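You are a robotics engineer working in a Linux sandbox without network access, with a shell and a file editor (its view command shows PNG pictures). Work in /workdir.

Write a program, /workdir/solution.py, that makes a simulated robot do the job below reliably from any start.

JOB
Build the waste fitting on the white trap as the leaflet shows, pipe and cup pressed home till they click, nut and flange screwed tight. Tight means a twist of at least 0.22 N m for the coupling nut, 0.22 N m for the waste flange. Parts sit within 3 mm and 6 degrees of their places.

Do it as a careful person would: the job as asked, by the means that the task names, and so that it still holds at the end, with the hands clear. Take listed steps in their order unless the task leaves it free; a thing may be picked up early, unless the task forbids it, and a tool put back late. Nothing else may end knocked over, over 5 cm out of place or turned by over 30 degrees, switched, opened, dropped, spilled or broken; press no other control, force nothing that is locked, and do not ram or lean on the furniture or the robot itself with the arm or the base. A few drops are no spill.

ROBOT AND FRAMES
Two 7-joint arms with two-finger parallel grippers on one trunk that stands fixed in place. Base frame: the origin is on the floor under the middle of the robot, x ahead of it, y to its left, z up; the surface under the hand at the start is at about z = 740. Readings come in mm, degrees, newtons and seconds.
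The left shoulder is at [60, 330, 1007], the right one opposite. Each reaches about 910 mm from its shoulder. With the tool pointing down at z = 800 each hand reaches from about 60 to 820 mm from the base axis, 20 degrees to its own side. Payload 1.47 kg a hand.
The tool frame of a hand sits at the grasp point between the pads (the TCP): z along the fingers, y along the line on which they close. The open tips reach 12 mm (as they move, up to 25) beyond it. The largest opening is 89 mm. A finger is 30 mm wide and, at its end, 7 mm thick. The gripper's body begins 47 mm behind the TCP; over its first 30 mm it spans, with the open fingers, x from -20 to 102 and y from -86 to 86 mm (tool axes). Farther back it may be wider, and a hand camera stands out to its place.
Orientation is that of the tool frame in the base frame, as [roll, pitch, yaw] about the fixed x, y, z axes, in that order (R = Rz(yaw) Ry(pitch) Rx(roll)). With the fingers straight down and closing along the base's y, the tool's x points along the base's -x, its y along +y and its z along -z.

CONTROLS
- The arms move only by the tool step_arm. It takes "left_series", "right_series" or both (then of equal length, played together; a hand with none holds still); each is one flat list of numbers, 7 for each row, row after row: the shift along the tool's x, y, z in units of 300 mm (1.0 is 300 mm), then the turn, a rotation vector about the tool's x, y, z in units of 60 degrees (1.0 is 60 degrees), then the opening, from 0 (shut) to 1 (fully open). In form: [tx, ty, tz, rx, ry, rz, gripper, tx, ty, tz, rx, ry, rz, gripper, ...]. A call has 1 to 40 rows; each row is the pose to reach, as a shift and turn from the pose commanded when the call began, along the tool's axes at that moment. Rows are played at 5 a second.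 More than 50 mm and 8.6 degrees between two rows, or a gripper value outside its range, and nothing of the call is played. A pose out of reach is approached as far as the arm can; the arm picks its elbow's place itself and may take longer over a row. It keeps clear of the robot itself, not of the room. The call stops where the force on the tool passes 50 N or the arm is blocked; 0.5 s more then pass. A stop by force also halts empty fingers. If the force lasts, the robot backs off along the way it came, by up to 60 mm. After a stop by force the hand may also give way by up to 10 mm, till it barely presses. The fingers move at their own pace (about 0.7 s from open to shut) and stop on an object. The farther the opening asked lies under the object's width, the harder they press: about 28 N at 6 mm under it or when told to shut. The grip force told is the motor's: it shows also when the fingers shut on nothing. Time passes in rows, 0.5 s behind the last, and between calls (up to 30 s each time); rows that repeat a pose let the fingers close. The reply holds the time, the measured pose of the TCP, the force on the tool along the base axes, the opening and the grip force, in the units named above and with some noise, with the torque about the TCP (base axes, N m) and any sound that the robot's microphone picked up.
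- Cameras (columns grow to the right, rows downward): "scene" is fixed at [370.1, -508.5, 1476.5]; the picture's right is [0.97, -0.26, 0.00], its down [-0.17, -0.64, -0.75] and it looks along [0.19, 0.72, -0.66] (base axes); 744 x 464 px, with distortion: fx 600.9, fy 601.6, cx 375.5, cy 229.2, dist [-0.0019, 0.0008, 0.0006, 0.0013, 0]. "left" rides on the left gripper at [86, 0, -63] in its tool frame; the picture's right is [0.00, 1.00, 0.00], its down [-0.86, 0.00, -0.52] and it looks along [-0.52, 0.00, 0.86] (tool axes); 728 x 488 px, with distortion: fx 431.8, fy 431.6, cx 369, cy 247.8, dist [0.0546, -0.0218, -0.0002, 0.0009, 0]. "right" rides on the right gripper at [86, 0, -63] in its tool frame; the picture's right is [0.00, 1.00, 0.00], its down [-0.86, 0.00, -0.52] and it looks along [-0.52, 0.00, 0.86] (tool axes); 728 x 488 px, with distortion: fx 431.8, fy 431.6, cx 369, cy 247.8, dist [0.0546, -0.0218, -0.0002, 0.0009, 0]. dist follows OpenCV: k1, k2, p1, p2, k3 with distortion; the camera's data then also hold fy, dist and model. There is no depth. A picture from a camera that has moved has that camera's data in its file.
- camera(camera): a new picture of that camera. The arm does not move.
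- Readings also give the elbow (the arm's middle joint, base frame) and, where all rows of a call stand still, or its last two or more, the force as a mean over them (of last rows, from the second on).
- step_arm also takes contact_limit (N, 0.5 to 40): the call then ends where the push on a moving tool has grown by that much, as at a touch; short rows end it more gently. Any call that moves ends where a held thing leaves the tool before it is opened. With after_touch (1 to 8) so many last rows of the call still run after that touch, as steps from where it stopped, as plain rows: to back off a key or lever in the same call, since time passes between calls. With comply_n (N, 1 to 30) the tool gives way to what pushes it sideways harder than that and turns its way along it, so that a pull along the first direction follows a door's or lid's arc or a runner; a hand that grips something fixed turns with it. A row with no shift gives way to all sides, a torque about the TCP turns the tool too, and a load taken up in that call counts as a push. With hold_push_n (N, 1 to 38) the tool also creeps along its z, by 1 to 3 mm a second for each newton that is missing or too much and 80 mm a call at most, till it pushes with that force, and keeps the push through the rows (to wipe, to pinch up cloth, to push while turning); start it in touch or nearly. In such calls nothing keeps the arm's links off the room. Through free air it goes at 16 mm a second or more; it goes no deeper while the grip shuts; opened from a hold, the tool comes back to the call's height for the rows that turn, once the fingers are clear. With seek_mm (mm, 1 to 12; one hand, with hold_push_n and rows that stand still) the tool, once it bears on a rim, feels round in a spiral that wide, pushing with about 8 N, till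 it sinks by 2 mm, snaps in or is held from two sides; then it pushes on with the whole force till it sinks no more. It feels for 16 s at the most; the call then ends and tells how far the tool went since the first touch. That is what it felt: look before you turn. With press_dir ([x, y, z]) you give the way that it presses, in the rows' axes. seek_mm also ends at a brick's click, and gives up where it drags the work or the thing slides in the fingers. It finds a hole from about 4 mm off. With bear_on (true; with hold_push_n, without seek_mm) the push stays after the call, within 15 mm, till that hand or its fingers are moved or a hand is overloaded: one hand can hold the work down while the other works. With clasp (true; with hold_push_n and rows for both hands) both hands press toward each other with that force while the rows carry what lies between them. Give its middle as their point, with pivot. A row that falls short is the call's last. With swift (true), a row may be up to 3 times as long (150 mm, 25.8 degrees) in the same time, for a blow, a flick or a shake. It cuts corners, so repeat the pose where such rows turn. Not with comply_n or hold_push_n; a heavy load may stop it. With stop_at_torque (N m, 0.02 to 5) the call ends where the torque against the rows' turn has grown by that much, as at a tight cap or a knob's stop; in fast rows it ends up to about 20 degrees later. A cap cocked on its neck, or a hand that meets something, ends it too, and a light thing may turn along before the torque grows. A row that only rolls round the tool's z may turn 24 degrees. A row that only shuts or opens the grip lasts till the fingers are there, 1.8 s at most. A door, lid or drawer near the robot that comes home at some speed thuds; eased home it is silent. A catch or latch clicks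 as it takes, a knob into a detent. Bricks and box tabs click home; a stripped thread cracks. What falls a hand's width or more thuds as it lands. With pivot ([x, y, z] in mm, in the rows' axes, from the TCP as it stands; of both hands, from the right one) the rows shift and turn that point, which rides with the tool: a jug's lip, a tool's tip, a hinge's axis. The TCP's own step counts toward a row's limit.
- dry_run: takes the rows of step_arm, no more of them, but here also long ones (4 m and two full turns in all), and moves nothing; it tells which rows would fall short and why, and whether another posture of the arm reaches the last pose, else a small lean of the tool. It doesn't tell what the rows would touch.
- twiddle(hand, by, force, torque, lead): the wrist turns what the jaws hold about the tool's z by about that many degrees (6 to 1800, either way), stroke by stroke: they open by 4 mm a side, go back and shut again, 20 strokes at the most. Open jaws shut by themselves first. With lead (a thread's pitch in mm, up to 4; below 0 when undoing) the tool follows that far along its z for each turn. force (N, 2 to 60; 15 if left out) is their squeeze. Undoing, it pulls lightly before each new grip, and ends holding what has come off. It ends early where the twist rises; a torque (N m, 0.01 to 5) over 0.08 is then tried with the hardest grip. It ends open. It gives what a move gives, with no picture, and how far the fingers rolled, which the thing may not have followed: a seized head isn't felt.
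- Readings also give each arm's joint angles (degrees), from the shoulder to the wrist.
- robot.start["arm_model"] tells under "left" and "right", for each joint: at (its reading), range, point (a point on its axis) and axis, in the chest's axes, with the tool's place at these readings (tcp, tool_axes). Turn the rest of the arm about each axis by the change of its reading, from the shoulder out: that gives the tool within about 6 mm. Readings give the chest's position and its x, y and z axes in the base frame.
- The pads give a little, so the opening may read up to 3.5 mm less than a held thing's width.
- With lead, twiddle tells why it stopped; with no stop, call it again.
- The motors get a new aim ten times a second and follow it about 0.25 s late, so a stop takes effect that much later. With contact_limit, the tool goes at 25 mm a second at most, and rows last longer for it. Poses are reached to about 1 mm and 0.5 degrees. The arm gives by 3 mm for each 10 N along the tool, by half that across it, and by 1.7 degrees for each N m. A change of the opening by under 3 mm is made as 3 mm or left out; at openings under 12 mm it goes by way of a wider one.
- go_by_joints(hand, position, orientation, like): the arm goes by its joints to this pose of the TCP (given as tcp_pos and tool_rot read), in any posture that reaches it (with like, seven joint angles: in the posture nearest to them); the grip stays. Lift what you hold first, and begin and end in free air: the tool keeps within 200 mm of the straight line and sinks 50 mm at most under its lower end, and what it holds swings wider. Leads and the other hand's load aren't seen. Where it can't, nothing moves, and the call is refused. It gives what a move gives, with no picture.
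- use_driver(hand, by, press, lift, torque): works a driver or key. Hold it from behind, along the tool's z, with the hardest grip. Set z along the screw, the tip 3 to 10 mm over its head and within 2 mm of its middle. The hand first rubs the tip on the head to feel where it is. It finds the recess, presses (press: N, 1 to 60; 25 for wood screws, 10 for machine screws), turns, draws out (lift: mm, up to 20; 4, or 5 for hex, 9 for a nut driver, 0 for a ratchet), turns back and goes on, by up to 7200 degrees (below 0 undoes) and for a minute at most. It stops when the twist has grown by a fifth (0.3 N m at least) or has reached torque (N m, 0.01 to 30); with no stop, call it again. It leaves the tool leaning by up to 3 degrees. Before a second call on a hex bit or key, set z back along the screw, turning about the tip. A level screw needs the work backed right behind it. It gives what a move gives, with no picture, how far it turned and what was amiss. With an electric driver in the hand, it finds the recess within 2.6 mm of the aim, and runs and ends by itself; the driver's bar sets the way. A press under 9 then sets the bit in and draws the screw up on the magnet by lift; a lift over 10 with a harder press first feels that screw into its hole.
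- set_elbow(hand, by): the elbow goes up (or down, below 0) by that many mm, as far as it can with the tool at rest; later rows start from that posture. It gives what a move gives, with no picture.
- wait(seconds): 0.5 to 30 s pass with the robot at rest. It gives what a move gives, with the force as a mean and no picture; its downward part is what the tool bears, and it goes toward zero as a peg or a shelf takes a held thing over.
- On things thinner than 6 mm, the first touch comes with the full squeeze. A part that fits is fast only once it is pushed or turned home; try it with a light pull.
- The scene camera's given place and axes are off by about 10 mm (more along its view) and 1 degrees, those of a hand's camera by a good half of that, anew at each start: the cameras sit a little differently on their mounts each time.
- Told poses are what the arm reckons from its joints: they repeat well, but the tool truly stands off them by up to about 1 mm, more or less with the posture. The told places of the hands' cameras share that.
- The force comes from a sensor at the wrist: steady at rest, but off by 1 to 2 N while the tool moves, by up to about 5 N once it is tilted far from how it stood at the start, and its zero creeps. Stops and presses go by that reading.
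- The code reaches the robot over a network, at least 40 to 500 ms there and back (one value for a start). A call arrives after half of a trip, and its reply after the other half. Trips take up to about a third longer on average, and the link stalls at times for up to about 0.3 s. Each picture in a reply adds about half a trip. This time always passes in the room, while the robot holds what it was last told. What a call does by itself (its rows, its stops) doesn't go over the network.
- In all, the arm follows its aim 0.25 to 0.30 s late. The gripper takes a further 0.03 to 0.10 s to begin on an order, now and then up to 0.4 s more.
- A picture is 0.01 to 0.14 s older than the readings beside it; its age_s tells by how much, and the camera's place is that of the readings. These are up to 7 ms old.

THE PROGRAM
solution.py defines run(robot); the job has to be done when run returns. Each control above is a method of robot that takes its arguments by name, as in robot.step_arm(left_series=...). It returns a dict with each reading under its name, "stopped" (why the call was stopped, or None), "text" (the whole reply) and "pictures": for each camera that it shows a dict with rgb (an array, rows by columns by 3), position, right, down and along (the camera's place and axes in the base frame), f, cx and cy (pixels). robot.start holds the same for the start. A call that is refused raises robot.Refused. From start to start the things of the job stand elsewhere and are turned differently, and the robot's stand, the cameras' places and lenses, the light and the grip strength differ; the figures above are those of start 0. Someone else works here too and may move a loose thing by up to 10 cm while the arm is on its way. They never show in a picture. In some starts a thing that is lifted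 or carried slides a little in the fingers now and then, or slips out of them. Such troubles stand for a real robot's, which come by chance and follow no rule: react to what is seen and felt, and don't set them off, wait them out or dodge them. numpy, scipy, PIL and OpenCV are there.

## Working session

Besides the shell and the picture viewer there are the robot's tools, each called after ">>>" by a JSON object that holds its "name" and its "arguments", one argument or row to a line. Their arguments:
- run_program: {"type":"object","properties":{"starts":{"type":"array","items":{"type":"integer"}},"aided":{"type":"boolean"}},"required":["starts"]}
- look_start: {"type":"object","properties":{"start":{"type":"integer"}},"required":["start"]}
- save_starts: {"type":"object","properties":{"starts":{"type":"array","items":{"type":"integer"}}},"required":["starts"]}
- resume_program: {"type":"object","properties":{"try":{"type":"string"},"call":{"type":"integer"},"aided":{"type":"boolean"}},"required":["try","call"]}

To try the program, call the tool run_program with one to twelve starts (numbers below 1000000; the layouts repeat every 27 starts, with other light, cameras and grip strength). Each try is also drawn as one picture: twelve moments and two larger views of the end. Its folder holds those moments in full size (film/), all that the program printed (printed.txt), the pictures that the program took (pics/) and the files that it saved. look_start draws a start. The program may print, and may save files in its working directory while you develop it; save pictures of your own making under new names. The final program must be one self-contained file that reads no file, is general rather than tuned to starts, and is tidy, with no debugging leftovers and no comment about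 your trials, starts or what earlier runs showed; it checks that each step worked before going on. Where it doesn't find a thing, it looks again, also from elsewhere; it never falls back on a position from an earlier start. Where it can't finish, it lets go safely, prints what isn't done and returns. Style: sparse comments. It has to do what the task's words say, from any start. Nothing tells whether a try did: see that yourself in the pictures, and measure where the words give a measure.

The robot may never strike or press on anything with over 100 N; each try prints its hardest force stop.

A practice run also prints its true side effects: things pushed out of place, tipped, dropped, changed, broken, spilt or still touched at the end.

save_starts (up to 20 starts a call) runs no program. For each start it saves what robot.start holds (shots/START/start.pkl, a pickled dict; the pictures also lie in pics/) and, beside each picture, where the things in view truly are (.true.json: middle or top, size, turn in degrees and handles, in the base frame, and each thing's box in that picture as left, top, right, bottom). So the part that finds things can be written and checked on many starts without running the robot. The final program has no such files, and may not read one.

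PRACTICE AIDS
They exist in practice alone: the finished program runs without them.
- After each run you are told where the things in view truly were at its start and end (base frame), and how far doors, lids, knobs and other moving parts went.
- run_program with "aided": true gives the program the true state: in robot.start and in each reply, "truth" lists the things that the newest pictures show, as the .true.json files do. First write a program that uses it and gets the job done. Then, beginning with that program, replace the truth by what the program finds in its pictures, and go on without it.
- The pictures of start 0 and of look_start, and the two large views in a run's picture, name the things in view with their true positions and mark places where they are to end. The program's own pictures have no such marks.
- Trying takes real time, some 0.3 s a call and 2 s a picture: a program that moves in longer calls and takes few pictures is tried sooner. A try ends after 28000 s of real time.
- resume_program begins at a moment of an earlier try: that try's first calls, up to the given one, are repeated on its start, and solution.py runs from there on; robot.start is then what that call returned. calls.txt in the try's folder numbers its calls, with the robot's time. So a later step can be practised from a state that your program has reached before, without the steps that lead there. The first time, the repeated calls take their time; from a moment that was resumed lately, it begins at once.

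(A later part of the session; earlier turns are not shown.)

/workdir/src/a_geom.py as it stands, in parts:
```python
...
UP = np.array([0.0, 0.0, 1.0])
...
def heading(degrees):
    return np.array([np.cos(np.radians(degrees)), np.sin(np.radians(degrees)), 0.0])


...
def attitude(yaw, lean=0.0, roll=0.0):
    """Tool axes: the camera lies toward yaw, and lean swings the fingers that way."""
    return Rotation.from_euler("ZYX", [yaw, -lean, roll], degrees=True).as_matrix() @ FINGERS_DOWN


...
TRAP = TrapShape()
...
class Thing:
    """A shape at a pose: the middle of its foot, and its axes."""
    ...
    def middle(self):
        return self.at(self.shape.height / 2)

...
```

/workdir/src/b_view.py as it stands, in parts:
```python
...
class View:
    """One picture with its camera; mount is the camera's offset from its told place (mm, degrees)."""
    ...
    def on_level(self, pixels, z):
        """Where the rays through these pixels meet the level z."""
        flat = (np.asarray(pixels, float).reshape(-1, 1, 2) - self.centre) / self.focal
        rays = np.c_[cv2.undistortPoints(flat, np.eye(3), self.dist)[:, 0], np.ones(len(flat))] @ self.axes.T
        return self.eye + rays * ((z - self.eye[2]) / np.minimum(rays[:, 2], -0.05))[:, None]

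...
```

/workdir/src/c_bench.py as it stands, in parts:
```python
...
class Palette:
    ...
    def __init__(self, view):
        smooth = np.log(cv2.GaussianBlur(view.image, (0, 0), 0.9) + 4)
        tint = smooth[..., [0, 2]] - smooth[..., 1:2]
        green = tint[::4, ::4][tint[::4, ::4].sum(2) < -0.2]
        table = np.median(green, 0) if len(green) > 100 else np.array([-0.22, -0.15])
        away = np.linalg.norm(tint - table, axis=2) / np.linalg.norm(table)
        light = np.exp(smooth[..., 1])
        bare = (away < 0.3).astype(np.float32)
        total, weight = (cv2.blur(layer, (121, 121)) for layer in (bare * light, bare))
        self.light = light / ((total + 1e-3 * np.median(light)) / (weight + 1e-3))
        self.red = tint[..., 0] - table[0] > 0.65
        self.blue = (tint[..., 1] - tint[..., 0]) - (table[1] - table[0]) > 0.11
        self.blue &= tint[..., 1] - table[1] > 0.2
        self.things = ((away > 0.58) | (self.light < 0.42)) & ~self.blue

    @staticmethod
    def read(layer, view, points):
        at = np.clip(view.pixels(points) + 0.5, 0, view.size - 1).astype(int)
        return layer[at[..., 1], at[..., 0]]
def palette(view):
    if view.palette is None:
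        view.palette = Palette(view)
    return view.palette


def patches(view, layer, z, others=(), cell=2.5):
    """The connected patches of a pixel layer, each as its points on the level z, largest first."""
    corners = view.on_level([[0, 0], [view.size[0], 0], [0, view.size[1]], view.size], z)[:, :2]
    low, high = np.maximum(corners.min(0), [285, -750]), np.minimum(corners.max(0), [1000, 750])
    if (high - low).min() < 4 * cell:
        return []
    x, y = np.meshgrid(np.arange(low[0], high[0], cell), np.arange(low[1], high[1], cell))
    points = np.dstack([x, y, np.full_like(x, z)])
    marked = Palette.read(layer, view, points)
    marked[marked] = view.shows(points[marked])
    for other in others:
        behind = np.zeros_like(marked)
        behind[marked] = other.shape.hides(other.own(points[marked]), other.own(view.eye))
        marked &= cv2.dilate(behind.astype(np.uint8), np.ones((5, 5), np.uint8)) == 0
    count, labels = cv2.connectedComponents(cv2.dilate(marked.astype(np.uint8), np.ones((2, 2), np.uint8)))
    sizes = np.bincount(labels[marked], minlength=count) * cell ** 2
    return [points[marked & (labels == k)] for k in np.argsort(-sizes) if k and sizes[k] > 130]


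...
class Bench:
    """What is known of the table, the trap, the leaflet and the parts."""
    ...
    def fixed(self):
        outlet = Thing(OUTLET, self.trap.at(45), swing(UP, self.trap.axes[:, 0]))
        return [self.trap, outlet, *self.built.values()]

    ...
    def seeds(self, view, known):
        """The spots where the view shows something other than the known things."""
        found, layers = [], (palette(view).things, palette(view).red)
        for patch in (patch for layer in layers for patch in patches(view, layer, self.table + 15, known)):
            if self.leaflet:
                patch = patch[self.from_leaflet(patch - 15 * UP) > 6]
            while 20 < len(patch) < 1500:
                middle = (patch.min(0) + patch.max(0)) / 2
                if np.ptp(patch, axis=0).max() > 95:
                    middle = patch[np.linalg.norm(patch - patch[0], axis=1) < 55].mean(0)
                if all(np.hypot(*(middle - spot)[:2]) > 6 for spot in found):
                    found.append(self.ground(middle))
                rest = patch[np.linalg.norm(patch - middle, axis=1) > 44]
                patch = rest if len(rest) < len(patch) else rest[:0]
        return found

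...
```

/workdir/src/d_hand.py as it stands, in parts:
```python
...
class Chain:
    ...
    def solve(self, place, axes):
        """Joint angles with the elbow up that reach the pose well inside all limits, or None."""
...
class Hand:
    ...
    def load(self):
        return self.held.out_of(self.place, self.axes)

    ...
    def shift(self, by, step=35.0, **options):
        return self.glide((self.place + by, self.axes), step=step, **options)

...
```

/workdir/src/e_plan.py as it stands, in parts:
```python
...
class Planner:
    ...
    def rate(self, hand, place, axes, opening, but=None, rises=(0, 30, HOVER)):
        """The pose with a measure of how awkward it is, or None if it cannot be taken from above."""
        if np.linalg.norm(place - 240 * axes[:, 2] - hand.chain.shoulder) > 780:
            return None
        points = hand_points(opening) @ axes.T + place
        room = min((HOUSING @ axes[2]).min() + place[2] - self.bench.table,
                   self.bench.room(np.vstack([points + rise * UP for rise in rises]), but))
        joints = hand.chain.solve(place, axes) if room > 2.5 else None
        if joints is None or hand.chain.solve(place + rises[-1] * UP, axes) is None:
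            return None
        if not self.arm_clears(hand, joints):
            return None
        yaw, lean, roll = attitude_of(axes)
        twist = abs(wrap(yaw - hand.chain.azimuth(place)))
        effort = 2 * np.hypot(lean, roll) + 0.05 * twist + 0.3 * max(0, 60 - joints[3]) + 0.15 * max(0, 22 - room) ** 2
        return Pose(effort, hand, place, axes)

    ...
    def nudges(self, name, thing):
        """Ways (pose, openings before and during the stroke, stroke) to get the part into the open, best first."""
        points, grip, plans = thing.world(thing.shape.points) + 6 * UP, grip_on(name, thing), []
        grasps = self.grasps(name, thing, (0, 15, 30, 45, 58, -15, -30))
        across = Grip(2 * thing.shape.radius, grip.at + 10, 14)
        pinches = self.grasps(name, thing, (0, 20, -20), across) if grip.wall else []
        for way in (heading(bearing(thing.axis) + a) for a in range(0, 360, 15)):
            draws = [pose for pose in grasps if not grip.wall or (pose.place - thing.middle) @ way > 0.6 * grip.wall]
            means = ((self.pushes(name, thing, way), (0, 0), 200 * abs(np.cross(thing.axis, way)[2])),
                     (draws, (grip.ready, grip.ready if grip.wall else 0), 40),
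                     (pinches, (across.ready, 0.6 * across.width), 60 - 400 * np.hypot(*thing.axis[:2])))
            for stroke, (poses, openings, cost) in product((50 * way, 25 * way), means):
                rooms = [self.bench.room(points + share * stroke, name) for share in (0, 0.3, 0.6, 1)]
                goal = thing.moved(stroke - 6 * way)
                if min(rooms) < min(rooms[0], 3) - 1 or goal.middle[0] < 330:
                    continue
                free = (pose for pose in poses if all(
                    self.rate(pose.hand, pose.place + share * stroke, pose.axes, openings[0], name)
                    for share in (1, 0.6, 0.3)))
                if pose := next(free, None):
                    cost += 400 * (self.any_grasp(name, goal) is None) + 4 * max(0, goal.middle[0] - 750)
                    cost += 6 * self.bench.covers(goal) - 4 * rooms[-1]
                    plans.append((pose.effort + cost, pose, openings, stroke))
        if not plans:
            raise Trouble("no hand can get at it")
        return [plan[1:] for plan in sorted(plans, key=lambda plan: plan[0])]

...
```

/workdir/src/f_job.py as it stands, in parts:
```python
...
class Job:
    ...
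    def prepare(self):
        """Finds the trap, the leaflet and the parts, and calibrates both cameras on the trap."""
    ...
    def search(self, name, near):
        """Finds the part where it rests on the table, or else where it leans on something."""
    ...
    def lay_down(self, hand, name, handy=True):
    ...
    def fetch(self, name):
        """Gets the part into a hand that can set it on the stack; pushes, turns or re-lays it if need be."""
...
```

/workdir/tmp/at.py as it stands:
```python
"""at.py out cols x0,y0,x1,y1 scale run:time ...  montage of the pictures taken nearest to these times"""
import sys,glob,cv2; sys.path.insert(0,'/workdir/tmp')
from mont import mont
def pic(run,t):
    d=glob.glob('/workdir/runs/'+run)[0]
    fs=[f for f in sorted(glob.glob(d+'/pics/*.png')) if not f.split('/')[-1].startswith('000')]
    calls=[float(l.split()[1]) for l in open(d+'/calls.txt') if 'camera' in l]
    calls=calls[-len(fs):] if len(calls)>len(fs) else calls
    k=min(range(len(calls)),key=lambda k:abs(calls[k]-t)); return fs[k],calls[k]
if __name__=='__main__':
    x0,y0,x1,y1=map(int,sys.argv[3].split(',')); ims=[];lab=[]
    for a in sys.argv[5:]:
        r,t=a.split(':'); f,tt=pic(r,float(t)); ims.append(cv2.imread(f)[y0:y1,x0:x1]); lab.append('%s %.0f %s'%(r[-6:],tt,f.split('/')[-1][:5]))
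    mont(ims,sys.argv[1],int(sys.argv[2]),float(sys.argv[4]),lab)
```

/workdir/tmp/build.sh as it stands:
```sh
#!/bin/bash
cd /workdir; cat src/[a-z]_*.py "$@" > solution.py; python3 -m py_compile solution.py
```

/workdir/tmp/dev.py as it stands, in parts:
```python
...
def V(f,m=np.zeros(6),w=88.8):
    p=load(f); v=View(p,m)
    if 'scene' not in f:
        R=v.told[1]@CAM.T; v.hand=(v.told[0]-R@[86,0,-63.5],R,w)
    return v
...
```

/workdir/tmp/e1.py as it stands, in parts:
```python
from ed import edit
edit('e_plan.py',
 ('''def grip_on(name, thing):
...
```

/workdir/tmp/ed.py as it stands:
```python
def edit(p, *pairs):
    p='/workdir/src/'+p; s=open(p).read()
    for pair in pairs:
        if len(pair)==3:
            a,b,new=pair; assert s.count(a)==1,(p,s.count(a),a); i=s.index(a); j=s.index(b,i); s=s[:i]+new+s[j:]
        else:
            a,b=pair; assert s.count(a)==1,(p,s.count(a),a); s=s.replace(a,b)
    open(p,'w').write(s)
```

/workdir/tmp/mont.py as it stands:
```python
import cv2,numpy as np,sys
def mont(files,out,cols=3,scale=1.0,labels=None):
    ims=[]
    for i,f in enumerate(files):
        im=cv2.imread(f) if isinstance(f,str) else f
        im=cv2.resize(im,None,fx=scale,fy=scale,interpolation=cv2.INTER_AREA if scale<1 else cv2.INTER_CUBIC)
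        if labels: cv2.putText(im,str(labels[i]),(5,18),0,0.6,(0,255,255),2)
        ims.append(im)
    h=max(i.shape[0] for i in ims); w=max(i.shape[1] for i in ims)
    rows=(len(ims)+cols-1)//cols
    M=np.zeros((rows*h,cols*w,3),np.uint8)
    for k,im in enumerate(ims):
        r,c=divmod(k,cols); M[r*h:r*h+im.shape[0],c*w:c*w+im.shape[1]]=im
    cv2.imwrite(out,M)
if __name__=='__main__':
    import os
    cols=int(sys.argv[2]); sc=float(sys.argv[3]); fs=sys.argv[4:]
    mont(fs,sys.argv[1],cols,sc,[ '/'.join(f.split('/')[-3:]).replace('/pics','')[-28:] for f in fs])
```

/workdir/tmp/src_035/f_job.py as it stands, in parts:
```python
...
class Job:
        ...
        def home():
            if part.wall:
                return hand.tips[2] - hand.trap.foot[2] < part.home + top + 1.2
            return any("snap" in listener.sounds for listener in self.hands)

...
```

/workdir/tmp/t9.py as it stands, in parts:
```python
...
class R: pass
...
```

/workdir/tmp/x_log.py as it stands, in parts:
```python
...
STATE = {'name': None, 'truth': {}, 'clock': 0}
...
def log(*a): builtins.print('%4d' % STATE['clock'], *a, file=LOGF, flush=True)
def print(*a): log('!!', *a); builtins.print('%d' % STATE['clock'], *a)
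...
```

View /workdir/tmp/m.png

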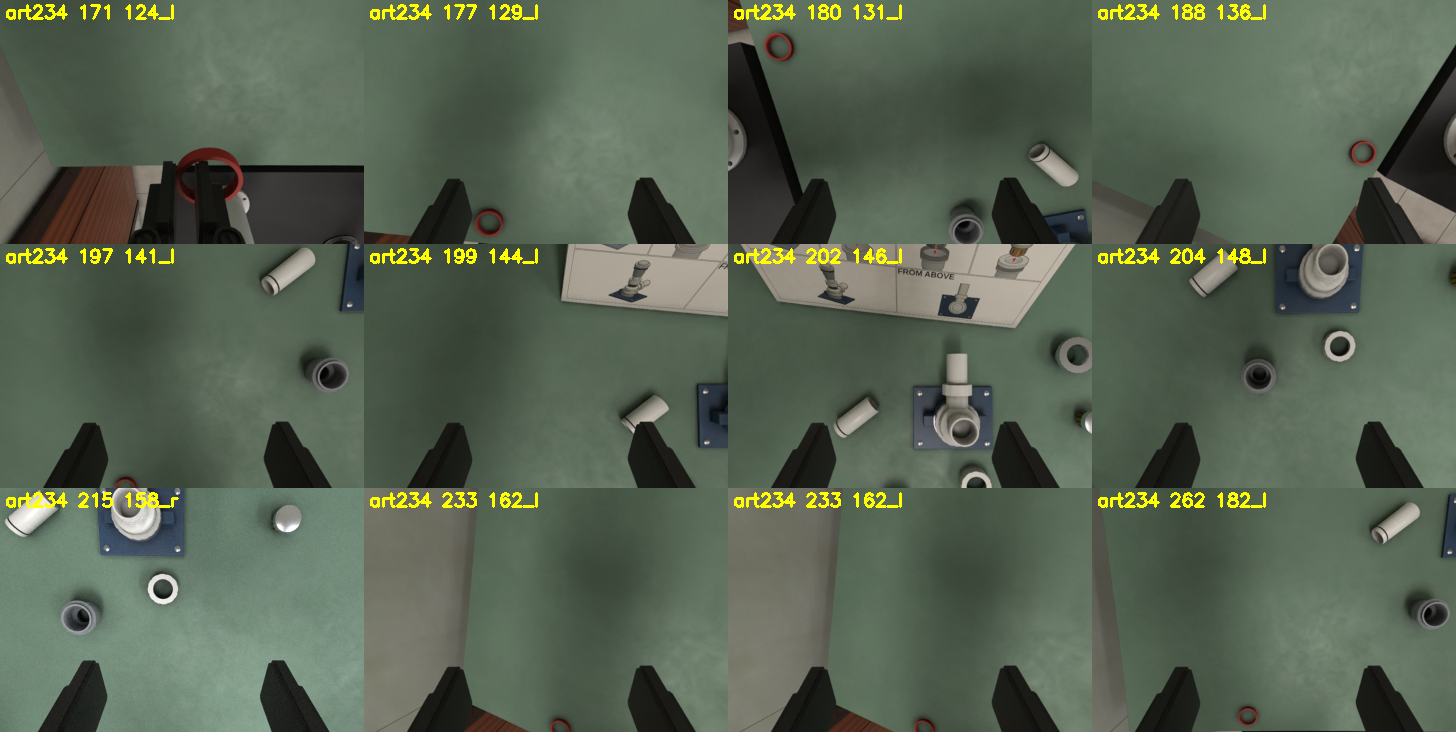

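```bash
cd /workdir && cat tmp/dev.py | head -60; cat tmp/t24.py | head -40; ls runs/092_start234/pics | grep -E "^(129|131|136)"; ls runs/092_start234
```

```text
import sys,glob,time,json,pickle; sys.path.insert(0,'/workdir/tmp')
exec(''.join(open(f).read() for f in sorted(glob.glob('/workdir/src/[a-z]_*.py'))))
from cam0 import load
from mont import mont
np.set_printoptions(precision=2,suppress=True,linewidth=170)
CAM=np.array([[0,1,0],[-.8559,0,-.5172],[-.5172,0,.8559]]).T
def V(f,m=np.zeros(6),w=88.8):
    p=load(f); v=View(p,m)
    if 'scene' not in f:
        R=v.told[1]@CAM.T; v.hand=(v.told[0]-R@[86,0,-63.5],R,w)
    return v
def TR(s):
    T={}
    for f in glob.glob(f'/workdir/shots/{s%27}/pics/*.true.json'):
        for t in json.load(open(f))['things']:
            if ' ' in t['name']: T[t['name'].split()[1]]=t
    return T
def draw(v,things,others=(),sc=1):
    im=cv2.resize(np.clip(v.image[...,::-1]*1.2,0,255).astype('u1'),None,fx=sc,fy=sc)
    for t in things:
        for p in (v.pixels(t.world(v.outline(t,others)[0]))+.5)*sc-.5: cv2.circle(im,(int(round(p[0])),int(round(p[1]))),0 if sc==1 else 1,(0,255,255),-1)
    return im
from t9 import *
import re
from at import pic
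for s in (220,221,225,226,227):
    run='085_start%d'%s
    j=job_from(run,'gasket',s); b=j.bench
    lines=[l for l in open('/workdir/runs/%s/log.txt'%run)]
    calls=[float(l.split()[1]) for l in open('/workdir/runs/%s/calls.txt'%run) if 'camera' in l]
    fs=sorted([f for f in glob.glob('/workdir/runs/%s/pics/*.png'%run) if not f.split('/')[-1].startswith('000')],key=lambda f:int(f.split('/')[-1].split('_')[0]))
    print(run,len(fs),len(calls))
    if len(fs)!=len(calls): continue
    for l in [l for l in lines if 'perched' in l][:4]:
        t=float(l[:4]); k=max(i for i,c in enumerate(calls) if c<t+1)
        vs=[V(f,j.hands['right' in f].mount) for f in fs[k-1:k+1]]
        pl,ax,_=vs[1].hand; spot=pl+ax[:,2]*(b.table-pl[2])/ax[2,2]
        t0=time.time(); th,sc=b.perched(vs,'gasket',spot+21.5*UP,23)
        print(l.strip(),'\n    ->',spot-b.trap.foot,round(sc,2),th and (th.middle-b.trap.foot,round(angle_between(th.axis,UP))),round(time.time()-t0))
        if 0 and l is [l for l in lines if 'perched' in l][0]:
            b.loose['gasket']=th
            try:
                for p,o,st in j.planner.nudges('gasket',th)[:3]: print('      ',p.hand.side,p.place-th.middle,attitude_of(p.axes),o,st,'axis',th.axis)
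            except Trouble as e: print(e)
            del b.loose['gasket']
129_left.json
129_left.png
131_left.json
131_left.png
136_left.json
136_left.png
calls.txt
film
film.png
log.txt
pics
printed.txt
solution.py
```

```bash
cd /workdir && cat tmp/t9.py | head -30; cat > tmp/t25.py <<'E'
from dev import *
m=np.array([-0.2,-4.7,-10.8,0.3,0.1,0.3])
b=Bench(); b.table=739.6; b.trap=Thing(TRAP,[599.7,0.3,739.6])
for k in (129,131,136,182):
    v=V('/workdir/runs/092_start234/pics/%d_left.png'%k,m)
    r=np.argwhere(palette(v).red)[:,::-1]
    n,l,st,c=cv2.connectedComponentsWithStats(palette(v).red.astype('u1'))
    print(k,[(st[i,4],v.on_level(c[i],744)[0]) for i in range(1,n) if st[i,4]>100])
    print('  seeds',b.seeds(v,b.fixed()))
    if k==136: print('edge',v.on_level([[571,342],[727,100]],739.6))
E
cd tmp; python3 t25.py
```

```text
from dev import *
import pickle
class R: pass
def job_from(run, name, start):
    r=R(); r.start=pickle.load(open(f'/workdir/shots/{start%27}/start.pkl','rb'))
    d=pickle.load(open(f'/workdir/runs/{run}/state_{name}.pkl','rb')); j=Job(r)
    for h, m, t in zip(j.hands, d['mount'], d['traps']): h.mount, h.trap = m, Thing(TRAP, *t)
    j.bench.trap, j.bench.table, j.bench.leaflet = Thing(TRAP, *d['trap']), d['table'], d['leaflet']
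    j.bench.loose = {k: Thing(SHAPES[k], *t) for k, t in d['loose'].items()}
    j.bench.built = {k: Thing(SHAPES[k], *t) for k, t in d['built'].items()}
    return j
if __name__=='__main__':
    j=job_from('047_start7','pipe',7); b=j.bench; th=b.loose['pipe']
    print(b.trap.foot, bearing(b.trap.axes[:,0]), th.foot, th.axis)
    for grip in (12,20,28,36,44,52,60):
      for lean in (0,18,30,45):
        for yaw in (bearing(th.axis), bearing(-th.axis)):
            axes=attitude(yaw,lean); place=th.at(grip)+(12-tip_reach(31.4))*axes[:,2]
            pts=hand_points(46.4)@axes.T+place
            rs=[min(t.shape.gap(t.own(pts+r*UP)) for r in (0,30,60)) for t in b.fixed()]
            ft=np.abs(b.trap.own(pts))
            print(grip,lean,round(yaw),np.array(rs),[round((ft-box).max(1).min(),1) for box in ([55,70,5],[12,53,32])], [h.chain.solve(place,axes) is not None for h in j.hands]) if lean in (0,45) else 0
129 [(np.int32(1181), array([218.46, 443.13, 744.  ])), (np.int32(820), array([174.21, 583.5 , 744.  ]))]
  seeds []
131 [(np.int32(213), array([174.7 , 516.93, 744.  ])), (np.int32(1165), array([218.48, 444.37, 744.  ]))]
  seeds [array([605.  , 166.07, 739.6 ]), array([446.25,  84.82, 739.6 ]), array([451.25, 122.32, 739.6 ])]
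136 [(np.int32(793), array([218.32, 442.58, 744.  ])), (np.int32(166), array([157.32, 568.93, 744.  ]))]
  seeds [array([552.5 , 719.89, 739.6 ]), array([383.75, 701.14, 739.6 ])]
edge [[178.18 459.55 739.6 ]
 [176.56 234.71 739.6 ]]
182 [(np.int32(527), array([218.31, 443.73, 744.  ]))]
  seeds [array([440.  ,  81.43, 739.6 ]), array([605.  , 167.68, 739.6 ]), array([455.  , 121.43, 739.6 ]), array([574.5 ,  80.18, 739.6 ])]
```

```bash
cd /workdir && cat > tmp/t26.py <<'E'
from t9 import *
import os
for s in range(27):
    st=pickle.load(open(f'/workdir/shots/{s}/start.pkl','rb'))
    out=[]
    for cam in ('left','right','scene'):
        v=View(st['pictures'][cam])
        smooth = np.log(cv2.GaussianBlur(v.image, (0, 0), 0.9) + 4)
        p=palette(v)
        bare=(~p.things & ~p.blue).astype('u1')
        bare=cv2.erode(bare,np.ones((5,5),'u1'))
        n,l,stt,c=cv2.connectedComponentsWithStats(bare)
        k=1+stt[1:,4].argmax()
        pts=v.on_level(np.argwhere(l==k)[::7,::-1],740)
        out.append('%s x%4.0f..%4.0f y%5.0f..%4.0f'%(cam,pts[:,0].min(),pts[:,0].max(),pts[:,1].min(),pts[:,1].max()))
    print(s,*out)
r=R(); r.start=st
j=Job(r); ch=j.hands[0].chain
for d in range(100,330,20):
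    print(d,[ch.solve(np.r_[ch.shoulder[:2]+d*heading(20)[:2],768],attitude(20+t,l)) is not None for t,l in ((0,0),(90,0),(0,-15),(0,-30))])
E
cd tmp; python3 t26.py
```

```text
0 left x 342..1096 y -357.. 795 right x 375.. 965 y -595.. 362 scene x 178..1047 y -262.. 822
1 left x 362.. 972 y -365.. 651 right x 334.. 992 y -630.. 279 scene x 233..1246 y -649.. 442
2 left x 403.. 977 y  172.. 652 right x 332..1016 y -749.. 336 scene x 159..1012 y -765.. 519
3 left x 368..1001 y -372.. 651 right x 398.. 976 y -654.. 100 scene x 177..1107 y -638.. 404
4 left x 304..1042 y -534.. 641 right x 319..1031 y -745.. 339 scene x 176..1027 y -746.. 483
5 left x 355..1018 y -391.. 717 right x 344.. 955 y -640.. 259 scene x 218..1079 y -636.. 441
6 left x 280..1020 y -436.. 737 right x 336.. 926 y -630.. 180 scene x 202..1075 y -656.. 586
7 left x 341..1023 y -371.. 765 right x 300..1039 y -627.. 466 scene x 177..1049 y -449.. 824
8 left x 488..1040 y  -60.. 752 right x 343.. 928 y -654.. 237 scene x 189..1048 y -438.. 760
9 left x 299.. 969 y -218.. 831 right x 437..1013 y -509.. 362 scene x 173..1014 y -489.. 697
10 left x 312.. 983 y -313.. 801 right x 323..1049 y -605.. -48 scene x 167..1017 y -595.. 787
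11 left x 285.. 996 y -451.. 660 right x 257.. 888 y -752..-153 scene x 237..1013 y -565.. 578
12 left x 321.. 964 y -303.. 770 right x 305..1063 y -621.. 517 scene x 210..1093 y -284.. 867
13 left x 306.. 985 y -310.. 803 right x 310.. 968 y -609.. 465 scene x 185..1050 y -339.. 763
14 left x 330..1053 y -359.. 821 right x 362.. 980 y -539.. 183 scene x 169..1023 y -538.. 775
15 left x 314.. 954 y   61.. 707 right x 311..1042 y -689.. 342 scene x 241..1093 y -714.. 492
16 left x 356..1014 y -395.. 718 right x 366.. 957 y -638.. 266 scene x 187..1045 y -650.. 510
17 left x 381.. 962 y -406.. 545 right x 401..1034 y -641..  83 scene x 185..1037 y -640.. 469
18 left x 351.. 974 y -346.. 674 right x 343..1009 y -687.. 269 scene x 199..1064 y -655.. 594
19 left x 277..1018 y -439.. 695 right x 350.. 962 y -696.. 249 scene x 233..1087 y -601.. 616
20 left x 384.. 979 y  -57.. 694 right x 305..1012 y -699.. 480 scene x 231..1070 y -392.. 677
21 left x 292..1035 y -469.. 748 right x 362.. 997 y -656.. 357 scene x 170..1038 y -659.. 738
22 left x 323.. 939 y -281.. 740 right x 299.. 962 y -664.. 425 scene x 151.. 965 y -302.. 712
23 left x 372.. 985 y -398.. 626 right x 280..1010 y -652.. 428 scene x 179..1042 y -417.. 765
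24 left x 284..1039 y -448.. 740 right x 340.. 956 y -652.. 177 scene x 189..1053 y -586.. 386
25 left x 291..1019 y -477.. 712 right x 361.. 901 y -612..-243 scene x 223..1080 y -585.. 555
26 left x 356..1019 y -382.. 681 right x 361..1034 y -637.. 393 scene x 200..1063 y -501.. 763
100 [False, False, False, False]
120 [False, False, False, False]
140 [False, False, False, True]
160 [False, False, False, True]
180 [False, False, False, True]
200 [False, False, False, True]
220 [False, False, True, True]
240 [False, False, True, True]
260 [False, False, True, True]
280 [True, True, True, True]
300 [True, True, True, True]
320 [True, True, True, True]
```

```bash
cd /workdir/tmp && python3 - <<'E'
from ed import edit
edit('c_bench.py',
("""        self.things = ((away > 0.58) | (self.light < 0.42)) & ~self.blue
""","""        self.things = ((away > 0.58) | (self.light < 0.42)) & ~self.blue
        lit = cv2.findNonZero(cv2.erode(bare * (light > 0.5 * np.median(light)), np.ones((7, 7), np.uint8)))
        hull = np.zeros(light.shape, np.uint8)
        self.table = (hull if lit is None else cv2.fillConvexPoly(hull, cv2.convexHull(lit), 1)) > 0
"""),
("[285, -750]","[160, -750]"),
("found, layers = [], (palette(view).things, palette(view).red)","found, layers = [], palette(view).table & [palette(view).things, palette(view).red]"))
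edit('e_plan.py',("goal.middle[0] < 330:","goal.middle[0] < min(330, thing.middle[0] + 15):"))
E
python3 t25.py
cat > t27.py <<'E'
from dev import *
ims=[]
for f in ['092_start234/pics/129_left','092_start234/pics/131_left','092_start234/pics/136_left','092_start234/pics/146_left','092_start234/pics/162_left','092_start234/pics/158_right']+[g[14:-4] for s in (1000,1004,1008,1012,1016) for g in sorted(glob.glob('/workdir/runs/075_start%d/pics/*.png'%s))[4:14:5]]:
    v=V('/workdir/runs/'+f+'.png'); p=palette(v)
    im=np.clip(v.image[...,::-1],0,255).astype('u1'); im[~p.table]=im[~p.table]//2+np.array([100,0,100],'u1'); ims.append(im)
mont(ims,'/workdir/tmp/m.png',4,0.5,['']*len(ims))
E
python3 t27.py; grep -n "17[2-4]\.[0-9]" ../runs/092_start234/calls.txt | cut -c1-100 | head
```

```text
129 [(np.int32(1181), array([218.46, 443.13, 744.  ])), (np.int32(820), array([174.21, 583.5 , 744.  ]))]
  seeds [array([225.92, 440.83, 739.6 ])]
131 [(np.int32(213), array([174.7 , 516.93, 744.  ])), (np.int32(1165), array([218.48, 444.37, 744.  ]))]
  seeds [array([605.  , 166.07, 739.6 ]), array([446.25,  84.82, 739.6 ]), array([223.75, 439.82, 739.6 ]), array([451.25, 122.32, 739.6 ])]
136 [(np.int32(793), array([218.32, 442.58, 744.  ])), (np.int32(166), array([157.32, 568.93, 744.  ]))]
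  seeds [array([223.75, 442.39, 739.6 ])]
edge [[178.18 459.55 739.6 ]
 [176.56 234.71 739.6 ]]
182 [(np.int32(527), array([218.31, 443.73, 744.  ]))]
  seeds [array([438.99,  81.43, 739.6 ]), array([605.24, 167.68, 739.6 ]), array([225.24, 441.43, 739.6 ]), array([455.24, 121.43, 739.6 ]), array([597.74,  80.18, 739.6 ])]
103:103 173.3 s step_arm
104:104 174.3 s step_arm
```

View /workdir/tmp/m.png

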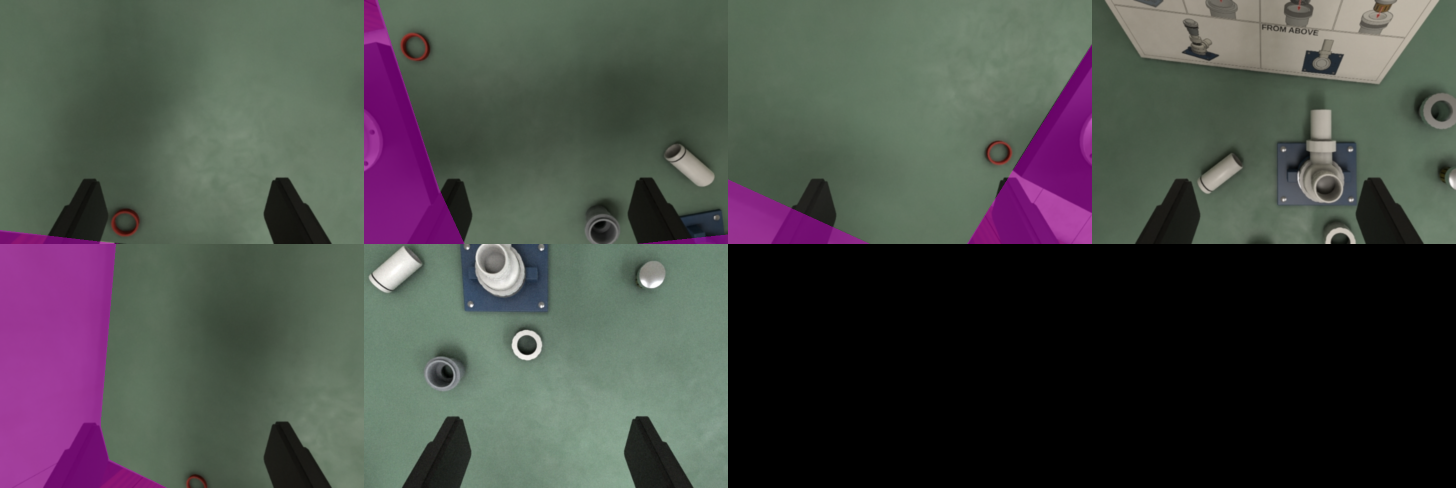

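```bash
cd /workdir && cat > tmp/x_edge.py <<'E'
def run(robot):
    j = Job(robot); j.prepare(); STATE['name'] = 'seal'; j.upset.add('seal')
    for rep in range(3):
        try:
            j.search('seal', np.array([410., 400, 900]))
            hand = j.fetch('seal'); print('fetched', hand.side, hand.place); j.lay_down(hand, 'seal'); break
        except (Trouble, robot.Refused) as e: print(e); j.active.shift(40 * UP)
E
tmp/build.sh tmp/x_log.py tmp/x_edge.py
```

```text
(no output)
```

>>> {"name": "resume_program", "arguments": {
  "try": "092_start234",
  "call": 104,
  "aided": true
}}

```text
start 234: the program ran to its end; ended at 355 s after 91 calls; force stops 0; side effects: none; picture: runs/093_start234/film.png
truly, at the start (base frame, mm): pipe seal middle [598.0, 297.0, 744.0], turned 71.0 degrees; waste gasket middle [660.0, -409.0, 744.0], turned 47.0 degrees; basin plug middle [597.0, -229.0, 755.0], turned -52.0 degrees; tail pipe middle [604.0, 167.0, 756.0], turned 29.0 degrees; coupling nut middle [490.0, -35.0, 751.0], turned -56.0 degrees; waste cup middle [444.0, 99.0, 762.0], turned -32.0 degrees; waste flange middle [709.0, -200.0, 754.0], turned 117.0 degrees
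truly, at the end (base frame, mm): pipe seal middle [220.0, 443.0, 744.0], turned -116.0 degrees; waste gasket middle [660.0, -409.0, 744.0], turned 47.0 degrees; basin plug middle [597.0, -229.0, 755.0], turned -52.0 degrees; tail pipe middle [604.0, 167.0, 756.0], turned 29.0 degrees; coupling nut middle [490.0, -35.0, 751.0], turned -56.0 degrees; waste cup middle [444.0, 99.0, 762.0], turned -32.0 degrees; waste flange middle [709.0, -200.0, 754.0], turned 117.0 degrees
339 the hand does not get to its place
346 the hand does not get to its place
354 the hand does not get to its place
```

```bash
cd /workdir && cut -c1-260 runs/093_start234/log.txt
```

```text
 174   repose [-14. -22.   6. 138.   2.  64.   6.]
 175   repose [  6. -26. -17. 132.  -8.  73.  -8.]
 215 calib left [ -0.6  -4.2 -11.5   0.3   0.2   0.2] [599.5   0.2 740.4]
 234 calib right [ -0.5  -3.  -12.4  -0.3   0.4  -0.2] [599.6   0.3 740.3]
 234 loose pipe(603,168,t90 b128) seal(218,441) cup(443,99) nut(488,-33) gasket(660,-407) flange(708,-198) plug(597,-227)
 248   repose [  4.  40.  42.  77. -27.  73. -95.]
 255   repose [ 37. -35. -41. 131. -23.  78.   7.]
 260 loose seal(218,442) pipe(603,168,t90 b128) cup(443,99) nut(488,-33) gasket(660,-407) flange(708,-198) plug(597,-227)
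 264   confirm True turned 0 [0.37, 0.38] err [-0.3 -0.7  0.4] tilt 0/0
 264 nudge
 304   >> ['right hand out of reach, approached as far as the arm can: row 26 (row 26: the arm would meet the other arm; short by 10.0 mm and 1.0 degrees)']
 306   repose [ 59.  40.  33.  67. -24.  55.   7.]
 309   >> ['right hand out of reach, approached as far as the arm can: row 4 (row 4: the arm would meet the other arm; short by 9.0 mm and 0.0 degrees)']
 310   repose [ 89.  40. -13.  71.  15.  46. -12.]
 315   >> ['right hand out of reach, approached as far as the arm can: row 1 (row 1: the arm would meet the other arm; short by 7.0 mm and 0.0 degrees)']
 315   >> ['right hand out of reach, approached as far as the arm can: row 1 (row 1: the arm would meet the other arm; short by 11.0 mm and 0.0 degrees)']
 316   >> ['right hand out of reach, approached as far as the arm can: row 1 (row 1: the arm would meet the other arm; short by 11.0 mm and 0.0 degrees)']
 317   >> ['right hand out of reach, approached as far as the arm can: row 1 (row 1: the arm would meet the other arm; short by 11.0 mm and 0.0 degrees)']
 318   >> ['right hand out of reach, approached as far as the arm can: row 1 (row 1: the arm would meet the other arm; short by 11.0 mm and 0.0 degrees)']
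 318   >> ['right hand out of reach, approached as far as the arm can: row 1 (row 1: the arm would meet the other arm; short by 11.0 mm and 0.0 degrees)']
 319   >> ['right hand out of reach, approached as far as the arm can: row 1 (row 1: the arm would meet the other arm; short by 4.0 mm and 0.0 degrees)']
 320   shut w 0.0 low corner 41.1 [ 0.  -0.4  0.3]
 325   shut w 0.0 low corner 40.8 [-0.1 -0.5  0.1]
 328   repose [ 57.  57.  40.  56. -37.  52.   7.]
 332   >> ['right hand out of reach, approached as far as the arm can: row 3 (row 3: the arm would meet the other arm; short by 12.0 mm and 0.0 degrees)']
 334   >> ['right hand out of reach, approached as far as the arm can: row 1 (row 1: the arm would meet the other arm; short by 11.0 mm and 0.0 degrees)']
 334   repose [76. 52.  2. 42.  2. 61. -8.]
 336   >> ['right hand out of reach, approached as far as the arm can: row 1 (row 1: the arm would meet the other arm; short by 11.0 mm and 0.0 degrees)']
 337   repose [76. 52.  2. 42.  2. 61. -8.]
 339   >> ['right hand out of reach, approached as far as the arm can: row 1 (row 1: the arm would meet the other arm; short by 11.0 mm and 0.0 degrees)']
 339 !! the hand does not get to its place
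 339   >> ['right hand out of reach, approached as far as the arm can: row 1 (row 1: the arm would meet the other arm; short by 20.0 mm and 0.0 degrees)']
 340   >> ['right hand out of reach, approached as far as the arm can: row 1 (row 1: the arm would meet the other arm; short by 11.0 mm and 0.0 degrees)']
 341   >> ['right hand out of reach, approached as far as the arm can: row 1 (row 1: the arm would meet the other arm; short by 11.0 mm and 0.0 degrees)']
 342   repose [76. 52.  2. 42.  2. 61. -8.]
 344   >> ['right hand out of reach, approached as far as the arm can: row 1 (row 1: the arm would meet the other arm; short by 11.0 mm and 0.0 degrees)']
 344   repose [76. 52.  2. 42.  2. 61. -8.]
 346   >> ['right hand out of reach, approached as far as the arm can: row 1 (row 1: the arm would meet the other arm; short by 11.0 mm and 0.0 degrees)']
 346 !! the hand does not get to its place
 347   >> ['right hand out of reach, approached as far as the arm can: row 1 (row 1: the arm would meet the other arm; short by 20.0 mm and 0.0 degrees)']
 348   >> ['right hand out of reach, approached as far as the arm can: row 1 (row 1: the arm would meet the other arm; short by 11.0 mm and 0.0 degrees)']
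 349   >> ['right hand out of reach, approached as far as the arm can: row 1 (row 1: the arm would meet the other arm; short by 11.0 mm and 0.0 degrees)']
 350   repose [76. 52.  2. 42.  2. 61. -8.]
 351   >> ['right hand out of reach, approached as far as the arm can: row 1 (row 1: the arm would meet the other arm; short by 11.0 mm and 0.0 degrees)']
 352   repose [76. 52.  2. 42.  2. 61. -8.]
 354   >> ['right hand out of reach, approached as far as the arm can: row 1 (row 1: the arm would meet the other arm; short by 11.0 mm and 0.0 degrees)']
 354 !! the hand does not get to its place
 355   >> ['right hand out of reach, approached as far as the arm can: row 1 (row 1: the arm would meet the other arm; short by 20.0 mm and 0.0 degrees)']
```

```bash
cd /workdir/tmp && python3 - <<'E'
from ed import edit
edit('e_plan.py',("""        if np.linalg.norm(place - 240 * axes[:, 2] - hand.chain.shoulder) > 780:
""","""        under_other_arm = np.hypot(*(place - (hand.home[0] + hand.chain.shoulder) * [0.5, -0.5, 0])[:2]) < 150
        if under_other_arm or np.linalg.norm(place - 240 * axes[:, 2] - hand.chain.shoulder) > 780:
"""))
E
cd ..; tmp/build.sh tmp/x_log.py tmp/x_edge.py
```

```text
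(no output)
```

>>> {"name": "resume_program", "arguments": {
  "try": "092_start234",
  "call": 104,
  "aided": true
}}

```text
start 234: the program ran to its end; ended at 841 s after 254 calls; force stops 0; side effects: none; picture: runs/094_start234/film.png
truly, at the start (base frame, mm): pipe seal middle [598.0, 297.0, 744.0], turned 71.0 degrees; waste gasket middle [660.0, -409.0, 744.0], turned 47.0 degrees; basin plug middle [597.0, -229.0, 755.0], turned -52.0 degrees; tail pipe middle [604.0, 167.0, 756.0], turned 29.0 degrees; coupling nut middle [490.0, -35.0, 751.0], turned -56.0 degrees; waste cup middle [444.0, 99.0, 762.0], turned -32.0 degrees; waste flange middle [709.0, -200.0, 754.0], turned 117.0 degrees
truly, at the end (base frame, mm): pipe seal middle [418.0, 377.0, 744.0], turned -143.0 degrees; waste gasket middle [660.0, -409.0, 744.0], turned 47.0 degrees; basin plug middle [597.0, -229.0, 755.0], turned -52.0 degrees; tail pipe middle [604.0, 167.0, 756.0], turned 29.0 degrees; coupling nut middle [490.0, -35.0, 751.0], turned -56.0 degrees; waste cup middle [444.0, 99.0, 762.0], turned -32.0 degrees; waste flange middle [709.0, -200.0, 754.0], turned 117.0 degrees
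588 it cannot be brought into a handy place
788 fetched left [309.3 457.6 829.5]
793 it slipped out of the fingers
817 fetched left [419.1 347.6 828.5]
```

```bash
cd /workdir && cut -c1-260 runs/094_start234/log.txt
```

```text
 174   repose [-14. -22.   6. 138.   2.  64.   6.]
 175   repose [  6. -26. -17. 132.  -8.  73.  -8.]
 215 calib left [ -0.6  -4.7 -11.    0.2   0.2   0.2] [599.7   0.1 740. ]
 235 calib right [ -0.6  -3.2 -11.4  -0.2   0.4  -0.1] [599.7   0.4 739.3]
 235 loose pipe(603,168,t90 b127) seal(219,442) cup(443,99) nut(488,-34) gasket(660,-408) flange(709,-199) plug(597,-228)
 249   repose [  3.  41.  42.  76. -27.  73. -95.]
 256   repose [ 38. -35. -42. 131. -23.  78.   7.]
 261 loose seal(219,442) pipe(603,168,t90 b127) cup(443,99) nut(488,-34) gasket(660,-408) flange(709,-199) plug(597,-228)
 264   confirm True turned 0 [0.35, 0.35] err [ 0.  -0.5 -0.4] tilt 0/0
 264 nudge
 296   shut w 0.0 low corner 1.4 [-1.3  1.3 -0.6]
 300   shut w 0.0 low corner 1.7 [-1.1  0.6 -0.5]
 303   repose [ -13.  -50.  -42.  156.  -10.   81. -122.]
 309 loose seal(227,435) pipe(603,168,t90 b127) cup(443,99) nut(488,-34) gasket(660,-408) flange(709,-199) plug(597,-228)
 310   repose [-67. -70.  46. 163.  58.  65. -43.]
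 315   confirm True turned 0 [0.34, 0.35] err [-0.   0.8 -0.3] tilt 0/0
 315 nudge
 350 loose seal(227,435) pipe(603,168,t90 b127) cup(443,99) nut(488,-34) gasket(660,-408) flange(709,-199) plug(597,-228)
 354   confirm True turned 0 [0.35, 0.35] err [ 0.2  0.4 -0.4] tilt 0/0
 354 nudge
 385 loose seal(227,435) pipe(603,168,t90 b127) cup(443,99) nut(488,-34) gasket(660,-408) flange(709,-199) plug(597,-228)
 388   confirm True turned 0 [0.37, 0.33] err [-0.7 -0.2 -0.3] tilt 0/0
 388 nudge
 420 loose seal(227,435) pipe(603,168,t90 b127) cup(443,99) nut(488,-34) gasket(660,-408) flange(709,-199) plug(597,-228)
 423   confirm True turned 0 [0.39, 0.39] err [-0.9 -0.6 -0.3] tilt 0/0
 423 nudge
 459 loose seal(250,438) pipe(603,168,t90 b127) cup(443,99) nut(488,-34) gasket(660,-408) flange(709,-199) plug(597,-228)
 463   confirm True turned 0 [0.0, 0.37] err [ 0.1  0.1 -0.5] tilt 0/0
 463 nudge
 495 loose seal(251,438) pipe(603,168,t90 b127) cup(443,99) nut(488,-34) gasket(660,-408) flange(709,-199) plug(597,-228)
 498   confirm True turned 0 [0.45, 0.3] err [ 0.1 -0.1 -0.4] tilt 0/0
 498 nudge
 531 loose seal(250,439) pipe(603,168,t90 b127) cup(443,99) nut(488,-34) gasket(660,-408) flange(709,-199) plug(597,-228)
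 534   confirm True turned 0 [0.37, 0.0] err [-0.8 -0.3 -0.3] tilt 0/0
 534 nudge
 568   shut w 0.0 low corner 2.2 [-1.1  1.4 -0.4]
 573   shut w 0.0 low corner 2.2 [-0.9  1.  -0.6]
 576   repose [   6.  -44.  -47.  152.  -10.   76. -118.]
 582 loose seal(289,431) pipe(603,168,t90 b127) cup(443,99) nut(488,-34) gasket(660,-408) flange(709,-199) plug(597,-228)
 584   repose [-58. -61.  39. 164.  48.  54. -36.]
 588   confirm True turned 0 [0.33, 0.35] err [-0.4 -0.2 -0.3] tilt 0/0
 588 !! it cannot be brought into a handy place
 592 loose seal(288,430) pipe(603,168,t90 b127) cup(443,99) nut(488,-34) gasket(660,-408) flange(709,-199) plug(597,-228)
 595   confirm True turned 0 [0.35, 0.35] err [-1.5  0.  -0.3] tilt 0/0
 595 nudge
 626 loose seal(289,431) pipe(603,168,t90 b127) cup(443,99) nut(488,-34) gasket(660,-408) flange(709,-199) plug(597,-228)
 629   confirm True turned 0 [0.36, 0.34] err [-0.7 -0.2 -0.3] tilt 0/0
 629 nudge
 662 loose seal(289,431) pipe(603,168,t90 b127) cup(443,99) nut(488,-34) gasket(660,-408) flange(709,-199) plug(597,-228)
 665   confirm True turned 0 [0.33, 0.38] err [-0.5 -0.1 -0.2] tilt 0/0
 665 nudge
 697 loose seal(289,431) pipe(603,168,t90 b127) cup(443,99) nut(488,-34) gasket(660,-408) flange(709,-199) plug(597,-228)
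 700   confirm True turned 0 [0.35, 0.35] err [-0.4 -0.3 -0.4] tilt 0/0
 700 nudge
 730 loose seal(289,431) pipe(603,168,t90 b127) cup(443,99) nut(488,-34) gasket(660,-408) flange(709,-199) plug(597,-228)
 734   confirm True turned 0 [0.33, 0.37] err [-0.8 -0.  -0.4] tilt 0/0
 734 nudge
 769 loose seal(315,445) pipe(603,168,t90 b127) cup(443,99) nut(488,-34) gasket(660,-408) flange(709,-199) plug(597,-228)
 772   confirm True turned 0 [0.27, 0.23] err [-0.3  0.3 -0.2] tilt 0/0
 772 take left [308.7 457.3 768.7] [30. -0.  0.] effort 0
 780   touch True low corner 0.2 [0.  0.6 0.1]
 787   shut w 11.5 low corner 4.6 [-0.4  0.6 -1. ]
 788   load [-0.3 -0.   0.2] turn 0.5 [0.82, 0.83] w 11.5 err [ 0.1  0.5 -0.1] tilt 1/0
 788 !! fetched left [309.3 457.6 829.5]
 788 lay down
 793   >> ['stopped in row 4 (left hand): the held thing left the tool']
 793 !! it slipped out of the fingers
 796 loose seal(418,361) pipe(603,168,t90 b127) cup(443,99) nut(488,-34) gasket(660,-408) flange(709,-199) plug(597,-228)
 799   confirm True turned 0 [0.3, 0.29] err [-0.2  0.2 -0.3] tilt 0/0
 799 take left [418.8 348.3 768.6] [ 0. -0.  0.] effort 1
 810   touch True low corner 0.1 [-0.5  0.8 -0.2]
 816   shut w 12.0 low corner 3.3 [-0.2  0.6 -0.5]
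 817   load [-0.6  0.1  0. ] turn 0.5 [0.78, 0.79] w 12.0 err [-0.6  0.3  0.4] tilt 1/0
 817 !! fetched left [419.1 347.6 828.5]
 817 lay down
 825   let go l [420.8 346.3 768.1] [ 0. -0. -0.] w12.0 F[-0.3  0.7 -0.2] [-179.7  359.9   -0. ]
 828   push 4  tips [-178.5  346.1    3.2] w 12.0 [0.4 0.5 3.1]
 839   shut w 0.0 low corner 24.0 [-0.3  0.5 -0.5]
```

```bash
cd /workdir && tmp/build.sh tmp/x_log.py
```

```text
(no output)
```

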